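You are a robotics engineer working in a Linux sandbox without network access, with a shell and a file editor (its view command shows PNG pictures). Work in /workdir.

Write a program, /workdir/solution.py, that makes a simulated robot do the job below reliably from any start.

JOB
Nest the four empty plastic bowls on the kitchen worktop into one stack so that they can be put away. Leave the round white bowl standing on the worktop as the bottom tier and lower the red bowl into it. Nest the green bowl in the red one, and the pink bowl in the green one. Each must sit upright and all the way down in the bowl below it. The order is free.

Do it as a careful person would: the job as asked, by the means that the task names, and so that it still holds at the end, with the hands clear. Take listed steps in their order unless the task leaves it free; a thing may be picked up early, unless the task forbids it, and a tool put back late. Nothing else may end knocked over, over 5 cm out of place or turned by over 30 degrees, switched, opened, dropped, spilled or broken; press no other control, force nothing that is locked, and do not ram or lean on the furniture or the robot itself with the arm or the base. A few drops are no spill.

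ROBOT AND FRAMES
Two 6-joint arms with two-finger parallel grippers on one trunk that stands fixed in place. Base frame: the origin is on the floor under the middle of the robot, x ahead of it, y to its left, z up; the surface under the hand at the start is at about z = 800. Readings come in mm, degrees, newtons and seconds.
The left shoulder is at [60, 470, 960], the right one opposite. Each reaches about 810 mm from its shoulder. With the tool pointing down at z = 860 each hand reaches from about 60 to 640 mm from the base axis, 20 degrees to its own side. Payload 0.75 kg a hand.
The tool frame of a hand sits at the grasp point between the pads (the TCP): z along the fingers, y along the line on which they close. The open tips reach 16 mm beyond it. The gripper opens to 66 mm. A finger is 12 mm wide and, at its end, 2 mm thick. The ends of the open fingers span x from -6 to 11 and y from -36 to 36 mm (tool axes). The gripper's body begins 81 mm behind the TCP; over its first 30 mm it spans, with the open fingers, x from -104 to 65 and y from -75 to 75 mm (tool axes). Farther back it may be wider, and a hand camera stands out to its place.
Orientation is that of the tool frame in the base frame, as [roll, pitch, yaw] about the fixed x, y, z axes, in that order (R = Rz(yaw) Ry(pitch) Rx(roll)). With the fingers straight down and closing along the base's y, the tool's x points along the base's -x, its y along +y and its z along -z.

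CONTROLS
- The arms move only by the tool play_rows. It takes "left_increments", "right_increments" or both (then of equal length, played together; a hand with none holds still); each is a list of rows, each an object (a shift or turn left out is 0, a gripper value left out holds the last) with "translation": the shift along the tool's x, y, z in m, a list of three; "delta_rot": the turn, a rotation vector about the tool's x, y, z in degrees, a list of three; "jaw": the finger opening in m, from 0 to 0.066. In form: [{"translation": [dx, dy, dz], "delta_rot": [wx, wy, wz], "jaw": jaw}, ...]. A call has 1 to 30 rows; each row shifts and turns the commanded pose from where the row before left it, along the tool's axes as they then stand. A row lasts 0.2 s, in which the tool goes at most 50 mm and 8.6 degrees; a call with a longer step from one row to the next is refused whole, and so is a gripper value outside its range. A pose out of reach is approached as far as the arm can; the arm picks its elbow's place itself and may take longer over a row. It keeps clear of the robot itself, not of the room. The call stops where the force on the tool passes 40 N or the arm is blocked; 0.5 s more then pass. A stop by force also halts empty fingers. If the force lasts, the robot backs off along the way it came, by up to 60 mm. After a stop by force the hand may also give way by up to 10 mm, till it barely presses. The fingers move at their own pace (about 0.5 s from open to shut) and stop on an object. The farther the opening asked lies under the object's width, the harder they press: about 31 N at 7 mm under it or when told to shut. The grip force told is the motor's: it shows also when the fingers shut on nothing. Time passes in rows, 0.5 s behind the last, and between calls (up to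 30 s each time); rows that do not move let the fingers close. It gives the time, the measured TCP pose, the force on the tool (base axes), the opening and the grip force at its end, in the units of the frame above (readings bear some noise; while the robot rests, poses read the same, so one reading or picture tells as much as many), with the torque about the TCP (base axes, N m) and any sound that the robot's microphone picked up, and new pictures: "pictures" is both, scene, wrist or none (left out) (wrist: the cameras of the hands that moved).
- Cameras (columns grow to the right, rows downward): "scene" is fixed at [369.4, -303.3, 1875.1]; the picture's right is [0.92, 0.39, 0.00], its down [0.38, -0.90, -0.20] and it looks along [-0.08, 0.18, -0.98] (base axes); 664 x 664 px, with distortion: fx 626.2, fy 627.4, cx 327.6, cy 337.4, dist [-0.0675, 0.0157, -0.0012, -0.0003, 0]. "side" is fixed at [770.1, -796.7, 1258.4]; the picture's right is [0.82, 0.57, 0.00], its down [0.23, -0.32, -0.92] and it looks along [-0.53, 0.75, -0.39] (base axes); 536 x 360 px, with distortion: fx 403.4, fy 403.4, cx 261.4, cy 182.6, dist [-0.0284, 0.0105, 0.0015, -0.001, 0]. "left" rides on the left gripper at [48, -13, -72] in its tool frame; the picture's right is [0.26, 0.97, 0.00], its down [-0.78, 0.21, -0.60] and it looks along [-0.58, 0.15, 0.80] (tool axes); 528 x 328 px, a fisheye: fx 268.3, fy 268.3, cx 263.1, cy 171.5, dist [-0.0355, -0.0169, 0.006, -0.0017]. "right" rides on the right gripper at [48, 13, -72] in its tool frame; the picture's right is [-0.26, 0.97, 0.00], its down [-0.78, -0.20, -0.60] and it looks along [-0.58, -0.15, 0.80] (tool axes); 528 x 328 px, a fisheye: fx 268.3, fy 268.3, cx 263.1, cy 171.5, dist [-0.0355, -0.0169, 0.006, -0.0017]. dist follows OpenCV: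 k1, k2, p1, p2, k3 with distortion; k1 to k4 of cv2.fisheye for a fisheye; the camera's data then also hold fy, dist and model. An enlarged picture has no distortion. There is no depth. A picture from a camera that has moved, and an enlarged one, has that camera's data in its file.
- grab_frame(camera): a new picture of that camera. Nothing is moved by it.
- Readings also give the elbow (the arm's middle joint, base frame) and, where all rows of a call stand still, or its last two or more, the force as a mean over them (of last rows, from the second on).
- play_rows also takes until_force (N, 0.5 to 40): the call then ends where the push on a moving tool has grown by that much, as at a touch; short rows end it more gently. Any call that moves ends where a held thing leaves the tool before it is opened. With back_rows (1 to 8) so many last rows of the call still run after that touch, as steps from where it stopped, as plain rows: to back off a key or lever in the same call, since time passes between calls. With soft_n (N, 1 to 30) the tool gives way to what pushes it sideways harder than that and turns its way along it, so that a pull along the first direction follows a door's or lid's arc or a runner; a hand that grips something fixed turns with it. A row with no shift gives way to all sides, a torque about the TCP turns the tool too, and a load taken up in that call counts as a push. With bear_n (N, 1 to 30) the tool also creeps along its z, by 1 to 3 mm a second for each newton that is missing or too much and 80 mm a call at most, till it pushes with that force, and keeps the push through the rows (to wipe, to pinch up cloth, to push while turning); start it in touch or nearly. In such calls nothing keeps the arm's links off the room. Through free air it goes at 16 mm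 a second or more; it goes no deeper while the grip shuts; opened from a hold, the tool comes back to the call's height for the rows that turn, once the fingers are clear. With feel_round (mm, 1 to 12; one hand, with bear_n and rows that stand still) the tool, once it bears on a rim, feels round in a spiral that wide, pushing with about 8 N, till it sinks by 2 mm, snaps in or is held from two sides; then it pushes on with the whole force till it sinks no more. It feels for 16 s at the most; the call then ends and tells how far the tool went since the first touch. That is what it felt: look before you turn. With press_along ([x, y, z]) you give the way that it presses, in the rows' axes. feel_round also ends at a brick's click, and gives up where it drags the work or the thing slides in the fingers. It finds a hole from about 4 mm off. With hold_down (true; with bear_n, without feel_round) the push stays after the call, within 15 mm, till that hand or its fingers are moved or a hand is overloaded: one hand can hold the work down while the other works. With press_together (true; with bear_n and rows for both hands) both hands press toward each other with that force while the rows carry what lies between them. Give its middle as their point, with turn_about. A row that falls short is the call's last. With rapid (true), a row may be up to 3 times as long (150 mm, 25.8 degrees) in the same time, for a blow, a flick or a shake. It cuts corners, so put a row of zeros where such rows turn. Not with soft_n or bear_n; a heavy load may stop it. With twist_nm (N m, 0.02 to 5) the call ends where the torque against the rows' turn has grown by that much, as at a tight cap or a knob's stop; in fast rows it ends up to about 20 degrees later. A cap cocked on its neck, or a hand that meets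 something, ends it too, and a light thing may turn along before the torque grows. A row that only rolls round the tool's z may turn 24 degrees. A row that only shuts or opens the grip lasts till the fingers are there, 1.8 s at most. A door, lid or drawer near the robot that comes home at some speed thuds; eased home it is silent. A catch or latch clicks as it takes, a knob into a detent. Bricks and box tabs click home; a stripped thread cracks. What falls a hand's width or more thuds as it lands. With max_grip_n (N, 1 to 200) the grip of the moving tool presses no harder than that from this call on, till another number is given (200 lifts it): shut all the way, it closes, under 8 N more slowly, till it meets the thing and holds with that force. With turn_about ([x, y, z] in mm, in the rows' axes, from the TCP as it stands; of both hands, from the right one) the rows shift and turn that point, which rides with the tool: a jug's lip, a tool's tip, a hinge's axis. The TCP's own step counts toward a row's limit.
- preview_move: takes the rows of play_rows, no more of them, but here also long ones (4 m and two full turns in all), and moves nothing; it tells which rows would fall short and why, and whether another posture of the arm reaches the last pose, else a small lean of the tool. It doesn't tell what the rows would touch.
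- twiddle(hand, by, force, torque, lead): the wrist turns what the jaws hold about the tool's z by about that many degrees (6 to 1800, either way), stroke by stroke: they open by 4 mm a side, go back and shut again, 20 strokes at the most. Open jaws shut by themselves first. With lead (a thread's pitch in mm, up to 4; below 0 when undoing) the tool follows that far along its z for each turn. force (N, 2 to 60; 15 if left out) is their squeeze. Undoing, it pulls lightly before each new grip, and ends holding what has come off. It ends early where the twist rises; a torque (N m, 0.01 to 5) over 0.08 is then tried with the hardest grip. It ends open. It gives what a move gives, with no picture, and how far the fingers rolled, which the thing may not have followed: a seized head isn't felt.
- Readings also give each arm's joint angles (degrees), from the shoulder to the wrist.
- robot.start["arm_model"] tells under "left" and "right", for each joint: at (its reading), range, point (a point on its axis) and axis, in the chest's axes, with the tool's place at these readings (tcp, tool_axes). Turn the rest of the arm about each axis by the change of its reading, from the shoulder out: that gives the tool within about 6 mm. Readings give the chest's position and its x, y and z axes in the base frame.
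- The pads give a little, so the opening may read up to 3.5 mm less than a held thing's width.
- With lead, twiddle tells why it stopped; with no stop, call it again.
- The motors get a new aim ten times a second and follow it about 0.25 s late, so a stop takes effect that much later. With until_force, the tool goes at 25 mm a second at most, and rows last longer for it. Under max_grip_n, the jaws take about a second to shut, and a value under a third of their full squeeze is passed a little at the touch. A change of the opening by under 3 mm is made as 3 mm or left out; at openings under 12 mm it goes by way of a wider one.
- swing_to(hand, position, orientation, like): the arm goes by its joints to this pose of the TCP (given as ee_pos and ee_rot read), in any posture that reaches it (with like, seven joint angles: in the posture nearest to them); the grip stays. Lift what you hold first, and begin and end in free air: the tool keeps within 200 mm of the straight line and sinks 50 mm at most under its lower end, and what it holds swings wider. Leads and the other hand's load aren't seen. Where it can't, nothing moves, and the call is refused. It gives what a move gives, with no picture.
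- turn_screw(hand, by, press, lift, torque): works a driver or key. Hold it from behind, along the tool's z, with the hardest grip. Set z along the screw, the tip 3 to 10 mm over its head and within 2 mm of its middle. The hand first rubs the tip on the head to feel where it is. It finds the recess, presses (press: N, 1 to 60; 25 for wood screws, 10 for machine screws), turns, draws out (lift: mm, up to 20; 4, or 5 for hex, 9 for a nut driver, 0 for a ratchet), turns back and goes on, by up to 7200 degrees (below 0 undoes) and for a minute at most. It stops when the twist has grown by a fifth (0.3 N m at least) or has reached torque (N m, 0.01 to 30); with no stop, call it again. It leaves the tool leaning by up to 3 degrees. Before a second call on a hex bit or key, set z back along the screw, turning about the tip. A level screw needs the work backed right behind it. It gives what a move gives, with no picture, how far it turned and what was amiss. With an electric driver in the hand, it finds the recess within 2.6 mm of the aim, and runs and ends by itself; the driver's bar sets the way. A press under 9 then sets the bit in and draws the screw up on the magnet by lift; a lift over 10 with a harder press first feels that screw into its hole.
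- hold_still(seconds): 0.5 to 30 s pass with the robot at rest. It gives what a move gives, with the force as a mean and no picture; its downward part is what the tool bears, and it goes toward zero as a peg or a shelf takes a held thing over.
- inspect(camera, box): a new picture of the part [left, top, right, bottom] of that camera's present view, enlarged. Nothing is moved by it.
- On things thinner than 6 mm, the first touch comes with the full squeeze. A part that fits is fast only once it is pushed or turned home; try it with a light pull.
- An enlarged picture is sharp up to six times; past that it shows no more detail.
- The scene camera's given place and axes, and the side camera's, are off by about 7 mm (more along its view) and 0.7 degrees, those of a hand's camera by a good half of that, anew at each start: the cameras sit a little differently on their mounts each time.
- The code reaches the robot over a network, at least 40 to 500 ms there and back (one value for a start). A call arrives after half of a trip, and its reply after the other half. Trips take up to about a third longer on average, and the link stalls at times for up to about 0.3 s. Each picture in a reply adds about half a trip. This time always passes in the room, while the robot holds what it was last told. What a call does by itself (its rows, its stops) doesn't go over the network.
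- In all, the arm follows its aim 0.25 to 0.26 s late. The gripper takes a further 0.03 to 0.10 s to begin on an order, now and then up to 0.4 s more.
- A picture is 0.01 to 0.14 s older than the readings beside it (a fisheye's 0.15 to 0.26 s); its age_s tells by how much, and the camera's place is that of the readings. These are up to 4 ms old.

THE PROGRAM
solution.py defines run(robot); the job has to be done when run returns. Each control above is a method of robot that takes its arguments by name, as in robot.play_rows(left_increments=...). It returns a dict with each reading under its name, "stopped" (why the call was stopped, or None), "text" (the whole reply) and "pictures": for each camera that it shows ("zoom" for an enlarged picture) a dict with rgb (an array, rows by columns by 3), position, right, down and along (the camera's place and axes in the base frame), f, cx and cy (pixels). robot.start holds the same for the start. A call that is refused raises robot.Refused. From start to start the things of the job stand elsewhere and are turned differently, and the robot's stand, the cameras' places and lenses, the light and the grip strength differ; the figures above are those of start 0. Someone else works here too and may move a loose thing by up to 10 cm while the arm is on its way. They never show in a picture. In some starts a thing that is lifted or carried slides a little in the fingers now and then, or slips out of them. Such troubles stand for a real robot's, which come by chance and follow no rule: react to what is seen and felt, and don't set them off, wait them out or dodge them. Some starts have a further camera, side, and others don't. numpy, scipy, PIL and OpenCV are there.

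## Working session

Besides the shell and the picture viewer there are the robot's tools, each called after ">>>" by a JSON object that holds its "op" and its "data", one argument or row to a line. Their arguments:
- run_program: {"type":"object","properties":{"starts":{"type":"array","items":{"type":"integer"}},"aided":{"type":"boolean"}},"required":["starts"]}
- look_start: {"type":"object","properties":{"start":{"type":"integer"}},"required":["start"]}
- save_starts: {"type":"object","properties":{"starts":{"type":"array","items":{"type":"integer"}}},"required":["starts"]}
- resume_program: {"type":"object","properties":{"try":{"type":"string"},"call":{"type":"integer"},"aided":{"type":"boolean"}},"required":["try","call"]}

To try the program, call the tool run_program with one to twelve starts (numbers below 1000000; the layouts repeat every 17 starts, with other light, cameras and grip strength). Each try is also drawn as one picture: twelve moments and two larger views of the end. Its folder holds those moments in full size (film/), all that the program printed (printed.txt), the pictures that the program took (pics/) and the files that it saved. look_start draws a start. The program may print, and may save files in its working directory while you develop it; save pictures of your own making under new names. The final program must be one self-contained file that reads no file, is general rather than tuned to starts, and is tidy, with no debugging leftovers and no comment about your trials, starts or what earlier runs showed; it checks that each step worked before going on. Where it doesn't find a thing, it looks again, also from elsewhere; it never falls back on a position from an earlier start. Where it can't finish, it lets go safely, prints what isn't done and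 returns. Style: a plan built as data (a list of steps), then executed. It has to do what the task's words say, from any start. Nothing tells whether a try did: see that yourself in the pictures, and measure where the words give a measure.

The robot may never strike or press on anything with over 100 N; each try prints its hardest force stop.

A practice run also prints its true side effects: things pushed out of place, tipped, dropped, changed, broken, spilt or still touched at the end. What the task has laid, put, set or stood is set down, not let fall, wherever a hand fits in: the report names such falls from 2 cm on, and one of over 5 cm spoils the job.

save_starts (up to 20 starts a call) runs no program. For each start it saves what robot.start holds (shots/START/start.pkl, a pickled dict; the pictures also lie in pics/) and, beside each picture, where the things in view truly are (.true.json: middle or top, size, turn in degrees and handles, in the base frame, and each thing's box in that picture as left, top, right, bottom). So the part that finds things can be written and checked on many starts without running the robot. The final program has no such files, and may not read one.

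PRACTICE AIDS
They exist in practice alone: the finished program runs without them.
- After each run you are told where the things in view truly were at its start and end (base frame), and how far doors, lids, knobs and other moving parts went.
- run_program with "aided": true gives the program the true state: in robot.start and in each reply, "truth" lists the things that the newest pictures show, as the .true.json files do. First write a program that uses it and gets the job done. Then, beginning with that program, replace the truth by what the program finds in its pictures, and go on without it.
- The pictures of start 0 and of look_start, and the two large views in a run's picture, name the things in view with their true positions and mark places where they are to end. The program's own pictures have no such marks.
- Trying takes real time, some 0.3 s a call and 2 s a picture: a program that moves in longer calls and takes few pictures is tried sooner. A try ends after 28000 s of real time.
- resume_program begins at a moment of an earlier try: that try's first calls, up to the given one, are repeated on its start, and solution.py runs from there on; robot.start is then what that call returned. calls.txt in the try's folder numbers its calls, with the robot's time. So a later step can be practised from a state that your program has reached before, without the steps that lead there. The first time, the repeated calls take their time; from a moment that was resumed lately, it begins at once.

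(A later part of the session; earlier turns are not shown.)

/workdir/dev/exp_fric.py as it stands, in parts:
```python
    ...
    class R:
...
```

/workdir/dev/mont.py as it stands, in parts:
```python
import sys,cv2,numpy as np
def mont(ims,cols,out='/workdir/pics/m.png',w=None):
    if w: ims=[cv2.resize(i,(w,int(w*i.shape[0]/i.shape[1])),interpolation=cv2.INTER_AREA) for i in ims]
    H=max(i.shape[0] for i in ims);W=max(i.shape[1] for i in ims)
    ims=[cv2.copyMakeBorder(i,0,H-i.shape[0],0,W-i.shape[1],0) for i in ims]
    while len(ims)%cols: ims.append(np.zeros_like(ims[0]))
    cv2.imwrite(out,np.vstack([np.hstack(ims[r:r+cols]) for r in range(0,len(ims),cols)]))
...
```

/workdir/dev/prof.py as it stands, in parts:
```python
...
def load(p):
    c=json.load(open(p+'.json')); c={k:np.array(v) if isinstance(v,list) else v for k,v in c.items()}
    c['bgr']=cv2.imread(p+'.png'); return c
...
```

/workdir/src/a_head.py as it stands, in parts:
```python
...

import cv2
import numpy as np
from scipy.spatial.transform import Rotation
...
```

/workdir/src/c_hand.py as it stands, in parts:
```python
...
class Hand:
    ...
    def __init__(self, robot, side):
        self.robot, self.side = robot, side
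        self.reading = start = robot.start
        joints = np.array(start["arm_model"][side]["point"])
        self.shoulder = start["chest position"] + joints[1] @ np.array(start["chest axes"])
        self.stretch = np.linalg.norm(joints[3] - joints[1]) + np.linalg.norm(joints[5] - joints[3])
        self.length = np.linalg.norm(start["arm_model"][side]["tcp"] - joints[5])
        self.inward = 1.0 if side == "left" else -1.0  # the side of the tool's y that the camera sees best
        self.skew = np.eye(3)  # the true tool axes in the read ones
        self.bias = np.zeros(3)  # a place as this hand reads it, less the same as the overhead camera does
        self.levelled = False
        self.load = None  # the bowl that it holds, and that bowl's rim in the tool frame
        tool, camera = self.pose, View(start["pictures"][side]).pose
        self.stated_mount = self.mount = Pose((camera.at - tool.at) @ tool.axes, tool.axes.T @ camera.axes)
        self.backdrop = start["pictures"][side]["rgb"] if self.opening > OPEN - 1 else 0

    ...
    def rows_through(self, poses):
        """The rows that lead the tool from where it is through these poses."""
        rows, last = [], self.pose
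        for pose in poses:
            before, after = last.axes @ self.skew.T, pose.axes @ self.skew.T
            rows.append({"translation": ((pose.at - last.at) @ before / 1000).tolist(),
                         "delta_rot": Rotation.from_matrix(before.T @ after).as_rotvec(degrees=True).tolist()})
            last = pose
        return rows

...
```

View /workdir/runs/008_start39/film.png

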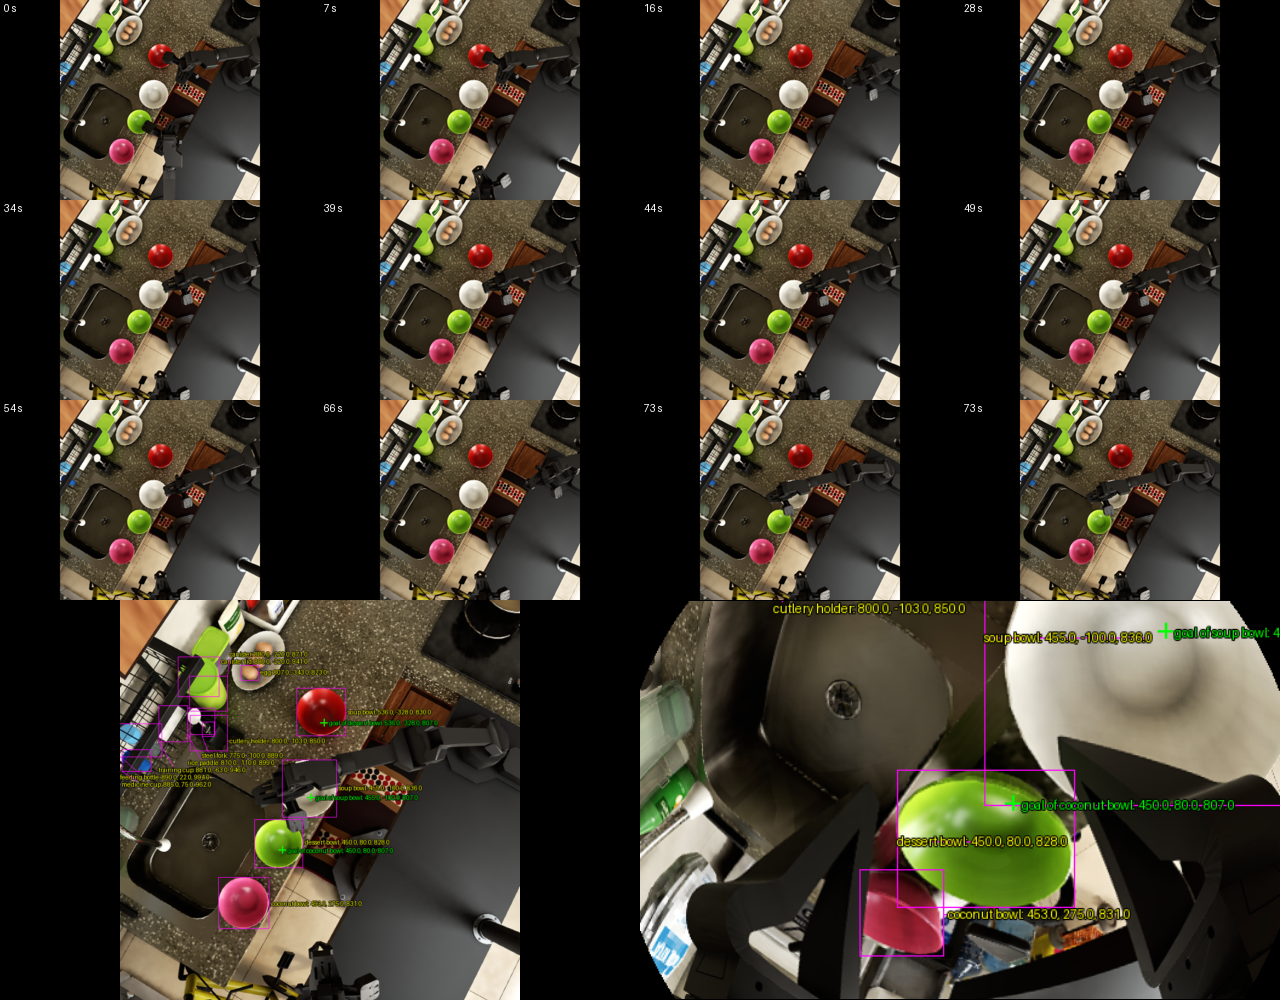

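```bash
cd /workdir && cat > dev/fric_an.py <<'EOF'
import pickle,sys,numpy as np
from scipy.spatial.transform import Rotation as R
np.set_printoptions(precision=1,suppress=True,linewidth=200)
st,log=pickle.load(open(sys.argv[1],'rb'))
prev=None;show=False
for kw,r in log:
    if kw=='mark': print('--- dist',r); show=True; continue
    side=list(kw)[0].split('_')[0]; rows=kw[side+'_increments']
    if prev is not None and show and len(rows)==2:
        A=R.from_euler('xyz',prev[side+'_ee_rot'],degrees=True).as_matrix()
        sh=np.array(st['arm_model'][side]['point'][1])+st['chest position']
        p=np.array(r[side+'_ee_pos']); o=p-sh; a=np.arctan2(o[1],o[0]); H=R.from_rotvec([0,0,a]).as_matrix()
        c=A@np.array(rows[0]['translation'])*1000
        print(c@H,(p-prev[side+'_ee_pos'])@H,'dq',np.round(np.subtract(r[side+'_joint angles'],prev[side+'_joint angles']),2)[[0,1,3,4,5,6]],'F',np.array(r[side+'_ft_force'])@H, 'q3',r[side+'_joint angles'][3])
    prev=r
EOF
python3 dev/fric_an.py runs/008_start2/fric.pkl | head -66
```

```text
--- dist 520
[-0. -0.  6.] [-1.5  0.2 -1.1] dq [0.  0.  0.  0.  0.4 0. ] F [-7.9 -0.6 -3.3] q3 101.0
[0. 0. 6.] [-1.3 -0.3  1.4] dq [ 0.   0.  -0.4  0.   1.1  0. ] F [-9.  -0.4 -5.9] q3 100.6
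[-0.  0.  6.] [-0.3  0.3  2.4] dq [ 0.   0.  -0.6  0.   0.9  0. ] F [-6.2 -0.2 -7.6] q3 100.0
[0. 0. 6.] [-0.4 -0.4  3.6] dq [ 0.   0.  -0.8 -0.2  1.2  0. ] F [-4.1 -1.8 -7.8] q3 99.2
[-0.  0.  6.] [-0.4  0.4  2.8] dq [ 0.1  0.  -0.6 -0.1  1.   0.1] F [-0.6 -0.6 -9.8] q3 98.6
[-0. -0.  6.] [ 0.2 -0.1  5.7] dq [ 0.  -0.2 -0.8  0.   1.1  0. ] F [  0.3   0.3 -10.3] q3 97.8
[-0. -0.  6.] [-0.2 -0.1  6.1] dq [ 0.  -0.4 -0.8  0.   1.1  0. ] F [-1.5 -1.5 -9.4] q3 97.0
[0. 0. 6.] [0.2 0.1 5.9] dq [ 0.  -0.1 -0.9  0.   1.1  0. ] F [-0.7  1.3 -9.2] q3 96.1
[  0.   0. -10.] [ 2.3  0.1 -1.8] dq [ 0.  -0.1  0.6  0.  -1.5  0. ] F [14.2  0.8  3.6] q3 96.7
[  0.  -0. -10.] [-0.  -0.3 -6. ] dq [ 0.   0.   1.3  0.  -1.8  0. ] F [9.5 0.2 5.3] q3 98.0
[  0.   0. -10.] [-0.3  0.3 -6.5] dq [ 0.   0.   1.4  0.  -1.8  0. ] F [ 7.1 -0.6  6.1] q3 99.4
[  0.  -0. -10.] [-0.5 -0.1 -6. ] dq [ 0.   0.   1.3  0.  -1.7  0. ] F [2.9 0.9 7. ] q3 100.7
[ -0.  -0. -10.] [-0.5  0.1 -9.3] dq [ 0.   0.5  1.3  0.  -1.8  0. ] F [2.8 1.2 6.6] q3 102.0
[ 6. -0.  0.] [ 2.9 -0.1 -6.6] dq [ 0.   1.2 -0.5  0.  -0.1  0. ] F [-14.5   1.2  -2.8] q3 101.5
[ 6. -0. -0.] [ 6.2 -0.   0.4] dq [ 0.   1.  -1.4  0.   0.2  0. ] F [-15.2   0.6  -3.6] q3 100.1
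[ 6. -0.  0.] [ 6.6 -0.4  0.6] dq [-0.1  1.1 -1.7  0.   0.6  0. ] F [-15.1   0.   -3.5] q3 98.4
[ 6. -0.  0.] [ 5.7  0.2 -0.8] dq [ 0.   1.1 -1.4  0.   0.3  0. ] F [-16.2   0.   -3.6] q3 97.0
[-6.  0. -0.] [-2.2 -0.1 -3.3] dq [0.  0.1 0.5 0.  0.  0. ] F [12.  -0.5  3.5] q3 97.5
[-6.  0. -0.] [-6.6 -0.1 -6.7] dq [ 0.  -0.4  1.6  0.  -0.4  0. ] F [17.7  0.2  1.6] q3 99.1
[-6.  0. -0.] [-5.4  0.1  1.1] dq [ 0.  -1.   1.2  0.  -0.1  0. ] F [17.7 -1.2  0.6] q3 100.3
[-6.  0. -0.] [-5.2  0.4  0. ] dq [ 0.1 -0.9  1.3  0.  -0.5  0. ] F [17.8  0.2  1.6] q3 101.6
[-6.  0.  0.] [-5.4 -0.3  0.1] dq [ 0.  -1.   1.3  0.  -0.4  0. ] F [16.5  0.1  0.5] q3 102.9
[ 0.1  6.  -0. ] [0.3 5.  0.5] dq [ 0.8 -0.1  0.  -0.5  0.   1.1] F [13.6 -0.7 -1.8] q3 102.9
[0.2 6.  0. ] [-0.2  6.1  0.3] dq [ 0.9  0.   0.1 -0.5  0.   1.1] F [12.9 -1.2 -1.4] q3 103.0
[0.3 6.  0. ] [0.1 5.2 0.1] dq [ 0.8  0.   0.  -0.3  0.   1.1] F [ 8.1 -0.2 -2. ] q3 103.0
[ 0.3  6.  -0. ] [0.1 5.7 0.1] dq [ 0.9  0.   0.  -0.4 -0.1  1.1] F [11.2 -1.1  0. ] q3 103.0
[-0.3 -6.  -0. ] [-0.2 -3.2 -0.1] dq [-0.5 -0.1  0.   0.1  0.  -0.7] F [11.3  0.8  0.5] q3 103.0
[-0.2 -6.   0. ] [-0.1 -5.3 -0.3] dq [-0.8  0.   0.1  0.4  0.  -1. ] F [10.7  1.7 -0.4] q3 103.1
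[-0.1 -6.   0. ] [ 0.1 -5.9  0.1] dq [-0.9  0.   0.   0.4  0.  -1.1] F [12.   0.6 -0.3] q3 103.1
[-0.1 -6.  -0. ] [-0.2 -5.9  0.2] dq [-0.9 -0.1  0.1  0.5  0.  -1.2] F [ 8.8  1.  -1.4] q3 103.2
[ 0. -6. -0.] [-0.1 -6.8 -0.1] dq [-1.1  0.   0.   0.6  0.  -1.3] F [10.5  0.4  0.2] q3 103.2
--- dist 700
[ 0. -0.  6.] [-2.1 -0.2  0.8] dq [ 0.  -0.1 -0.1  0.   0.7  0. ] F [-1.5 -0.5 -7.8] q3 37.8
[-0.  0.  6.] [0.5 0.2 9.2] dq [ 0.  -0.1 -1.6  0.   1.2  0. ] F [-7.3  0.1 -8.8] q3 36.2
[ 0. -0.  6.] [ 0.8 -0.  13.8] dq [ 0.   0.  -2.3  0.   1.6  0. ] F [-16.6  -0.2  -8.8] q3 33.9
[-0.  0.  6.] [ 0.6 -0.1 22.4] dq [ 0.  -0.1 -4.   0.   2.7  0. ] F [-33.4   0.1 -10.6] q3 29.9
[-0. -0.  6.] [ 0.1 -0.1  6.4] dq [ 0.   1.  -3.   0.   2.1  0. ] F [-31.9   0.3  -9.2] q3 26.9
[0. 0. 6.] [-0.6  0.1  5.3] dq [-0.1  0.7 -2.4  0.   1.7  0. ] F [-30.    0.2  -9.5] q3 24.5
[-0. -0.  6.] [ 0.6 -0.1  6.5] dq [ 0.   2.9 -7.   0.   4.1  0. ] F [-19.9   0.6  -4.8] q3 17.5
[0. 0. 6.] [-1.3 -0.1  6. ] dq [ 0.   0.8 -2.9  0.   1.9  0. ] F [-11.6   0.4  -1.4] q3 14.6
[  0.  -0. -10.] [  3.    0.2 -33.4] dq [ 0.  -0.3  6.9  0.  -4.4  0. ] F [30.3  0.2  4.3] q3 21.5
[ -0.  -0. -10.] [-1.  -0.3 -9. ] dq [ 0.  -2.5  6.6  0.  -4.1  0. ] F [37.6 -0.2  6.2] q3 28.1
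[ -0.  -0. -10.] [  0.5   0.2 -10.1] dq [ 0.  -0.7  3.4  0.  -2.7  0. ] F [37.9 -0.4  5.4] q3 31.5
[ -0.  -0. -10.] [  0.   0. -10.] dq [ 0.  -0.6  3.   0.  -2.4  0. ] F [38.  -0.   5.2] q3 34.5
[ -0.  -0. -10.] [  0.1  -0.  -10.3] dq [ 0.  -0.4  2.8  0.  -2.4  0. ] F [37.5 -1.4  4.4] q3 37.3
[ 6. -0.  0.] [ 5.1  0.2 22.9] dq [ 0.   0.1 -4.2  0.   2.   0. ] F [-33.5  -0.8  -8.1] q3 33.1
[ 6. -0.  0.] [ 5.9 -0.1 -0.1] dq [ 0.1  3.6 -6.9  0.   3.4  0. ] F [-31.7  -1.1  -8.2] q3 26.2
[ 6. -0.  0.] [ 4.7 -0.1 -1.8] dq [ 0.   4.6 -8.6  0.   4.1  0. ] F [ 7.9 -0.5  5.1] q3 17.6
[ 6. -0. -0.] [ 0.   0.  -0.4] dq [0. 0. 0. 0. 0. 0.] F [ 6.4 -0.3  4.3] q3 17.6
[-6.  0.  0.] [ -5.7   0.1 -22. ] dq [ 0.  -3.3 10.2  0.  -5.   0. ] F [37.5 -0.   4.5] q3 27.8
[-6.  0. -0.] [-7.6  0.1  0.2] dq [ 0.  -3.9  7.6  0.  -3.7  0. ] F [37.5 -1.   5.4] q3 35.4
[-6.  0. -0.] [-5.5 -0.2  0.5] dq [ 0.  -2.4  4.5  0.  -2.1  0. ] F [37.4 -0.3  4.8] q3 39.9
[-6.  0. -0.] [-6.4  0.1  0.9] dq [ 0.  -2.4  4.2  0.  -1.9  0. ] F [34.4 -0.2  4. ] q3 44.1
[-6.  0.  0.] [-5.4  0.1 -0.2] dq [ 0.  -1.9  3.5  0.  -1.6  0. ] F [33.4 -1.1  2.9] q3 47.6
[ 0.1  6.  -0. ] [-0.3  2.8  0. ] dq [ 0.3  0.   0.1 -0.1  0.   0.4] F [24.7 -1.   0.6] q3 47.7
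[ 0.1  6.  -0. ] [0.3 6.6 0.5] dq [ 0.7 -0.1  0.  -0.3  0.   0.8] F [20.8 -0.3 -0.9] q3 47.7
[ 0.2  6.  -0. ] [-0.1  6.5  0.3] dq [ 0.7  0.   0.  -0.3  0.   0.7] F [10.2 -0.9 -2.1] q3 47.7
[0.3 6.  0. ] [0.1 6.4 0.7] dq [ 0.6  0.  -0.1 -0.3  0.   0.7] F [-7.  -0.6 -7.9] q3 47.6
[-0.2 -6.  -0. ] [-0.  -2.6  0.3] dq [-0.2  0.   0.   0.   0.1 -0.3] F [23.3  0.4  0.9] q3 47.6
[-0.2 -6.   0. ] [-0.1 -7.4  0.3] dq [-0.8 -0.1  0.   0.3 -0.1 -0.7] F [15.3  0.9 -0.6] q3 47.6
[-0.1 -6.  -0. ] [-0.  -5.7  0.3] dq [-0.6  0.   0.   0.3  0.  -0.7] F [ 0.3 -0.3 -5.5] q3 47.6
[-0.1 -6.   0. ] [-0.  -5.4  0.7] dq [-0.6 -0.1  0.   0.2  0.  -0.6] F [ 3.   0.9 -3.8] q3 47.6
[ 0. -6. -0.] [ 0.2 -6.4  0.4] dq [-0.6  0.   0.   0.3  0.  -0.7] F [11.9  0.5 -1.3] q3 47.6
--- dist 640
[-0.  0.  6.] [-1.5  0.6 -0.8] dq [ 0.   0.1  0.  -0.3  0.5  0. ] F [-13.5   0.6  -2.9] q3 65.6Exception ignored on flushing sys.stdout:
BrokenPipeError: [Errno 32] Broken pipe
```

```bash
cd /workdir && cat > dev/fric_an2.py <<'EOF'
import pickle,sys,numpy as np
from scipy.spatial.transform import Rotation as R
np.set_printoptions(precision=2,suppress=True,linewidth=200)
import matplotlib; matplotlib.use('Agg'); import matplotlib.pyplot as plt
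J6=[0,1,3,4,5,6]
def fk(m,q):
    P=np.array(m['point'])[J6].copy(); A=np.array(m['axis'])[J6].copy(); t=np.array(m['tcp']); X=np.array(m['tool_axes']).T
    d=q-np.array(m['at'])[J6]
    for j in range(6):
        M=R.from_rotvec(A[j]/np.linalg.norm(A[j])*d[j],degrees=True).as_matrix(); o=P[j].copy()
        P[j:]=o+(P[j:]-o)@M.T; A[j:]=A[j:]@M.T; t=o+M@(t-o); X=M@X
    J=np.vstack([np.radians(np.cross(A,t-P)).T,A.T])
    return t,X,J
def ik(m,q,t,X):
    for _ in range(20):
        a,B,J=fk(m,q); q=q+np.clip(np.linalg.solve(J,np.r_[t-a,R.from_matrix(X@B.T).as_rotvec(degrees=True)]),-5,5)
    return q
rows_=[]
for f in sys.argv[1:]:
    st,log=pickle.load(open(f,'rb')); C=np.array(st['chest axes']); c0=np.array(st['chest position'])
    cmd={s:[np.array(st[s+'_ee_pos']),R.from_euler('xyz',st[s+'_ee_rot'],degrees=True).as_matrix()] for s in('left','right')}
    out=[];last={}
    for kw,r in log:
        if kw=='mark': continue
        side=list(kw)[0].split('_')[0]
        for row in kw[side+'_increments']:
            p,X=cmd[side]; cmd[side]=[p+X@np.array(row.get('translation',[0,0,0]))*1000,X@R.from_rotvec(row.get('delta_rot',[0,0,0]),degrees=True).as_matrix()]
        q=np.array(r[side+'_joint angles'])[J6]; m=st['arm_model'][side]
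        t,X,_=fk(m,q)
        qc=ik(m,q,C@(cmd[side][0]-c0),C@cmd[side][1])
        out.append(np.r_[qc-q,q-last.get(side,q),np.linalg.norm(c0+t@C-r[side+'_ee_pos']),q[2]]); last[side]=q
    rows_.append(np.array(out))
print('fk err',[o[:,12].max() for o in rows_])
fig,ax=plt.subplots(6,1,figsize=(14,13))
for o,f in zip(rows_,sys.argv[1:]):
    for j in range(6): ax[j].plot(np.clip(o[:,j],-4,4),'.-',label=f[9:16]); ax[j].grid(True)
ax[0].legend(); plt.tight_layout(); plt.savefig('pics/m.png',dpi=80)
EOF
python3 dev/fric_an2.py runs/008_start{2,3,21,57}/fric.pkl
```

```text
Traceback (most recent call last):
  File "/workdir/dev/fric_an2.py", line 4, in <module>
    import matplotlib; matplotlib.use('Agg'); import matplotlib.pyplot as plt
    ^^^^^^^^^^^^^^^^^
ModuleNotFoundError: No module named 'matplotlib'
```

```bash
cd /workdir && python3 - <<'EOF'
s=open('dev/fric_an2.py').read()
s=s.replace("import matplotlib; matplotlib.use('Agg'); import matplotlib.pyplot as plt\n","import cv2\n")
s=s[:s.index('fig,ax=')]+'''
im=np.full((6*170,1300,3),255,np.uint8); cols=[(0,0,255),(0,150,0),(255,0,0),(0,150,200)]
for j in range(6):
    sc=[50,25,40,50,50,50][j]; y0=85+170*j
    for g in range(-3,4):
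        if abs(g*sc)<85: cv2.line(im,(0,y0-g*sc),(1300,y0-g*sc),(200,200,200) if g else (0,0,0),1); cv2.putText(im,str(g),(2,y0-g*sc),0,.4,(0,0,0))
    for o,c in zip(rows_,cols):
        pts=np.column_stack([20+12*np.arange(len(o)),y0-np.clip(o[:,j]*sc,-84,84)]).astype(np.int32); cv2.polylines(im,[pts],False,c,1,cv2.LINE_AA)
cv2.imwrite('pics/m.png',im)
for o in rows_:
    print([ (np.median(o[o[:,6+j]>0.3,j]).round(2),np.median(o[o[:,6+j]<-0.3,j]).round(2)) for j in range(6)])
'''
open('dev/fric_an2.py','w').write(s)
EOF
python3 dev/fric_an2.py runs/008_start{2,3,21,57}/fric.pkl | sed 's/np.float64//g'
```

```text
fk err [(0.990795639214602), (0.9971943394299483), (1.2432237457081041), (1.1440320431180764)]
[((0.26), (-0.1)), ((0.68), (-1.16)), ((0.27), (-0.63)), ((-0.03), (-0.22)), ((0.13), (-0.27)), ((0.37), (0.05))]
[((0.18), (-0.21)), ((0.67), (-1.49)), ((0.09), (-0.62)), ((0.14), (-0.08)), ((0.3), (-0.13)), ((0.19), (-0.18))]
[((0.22), (-0.11)), ((0.58), (-1.54)), ((0.38), (-0.41)), ((-0.02), (-0.24)), ((0.01), (-0.39)), ((0.26), (-0.0))]
[((0.25), (-0.13)), ((0.51), (-1.32)), ((0.27), (-0.59)), ((0.27), (0.16)), ((0.27), (-0.06)), ((0.22), (-0.04))]
```

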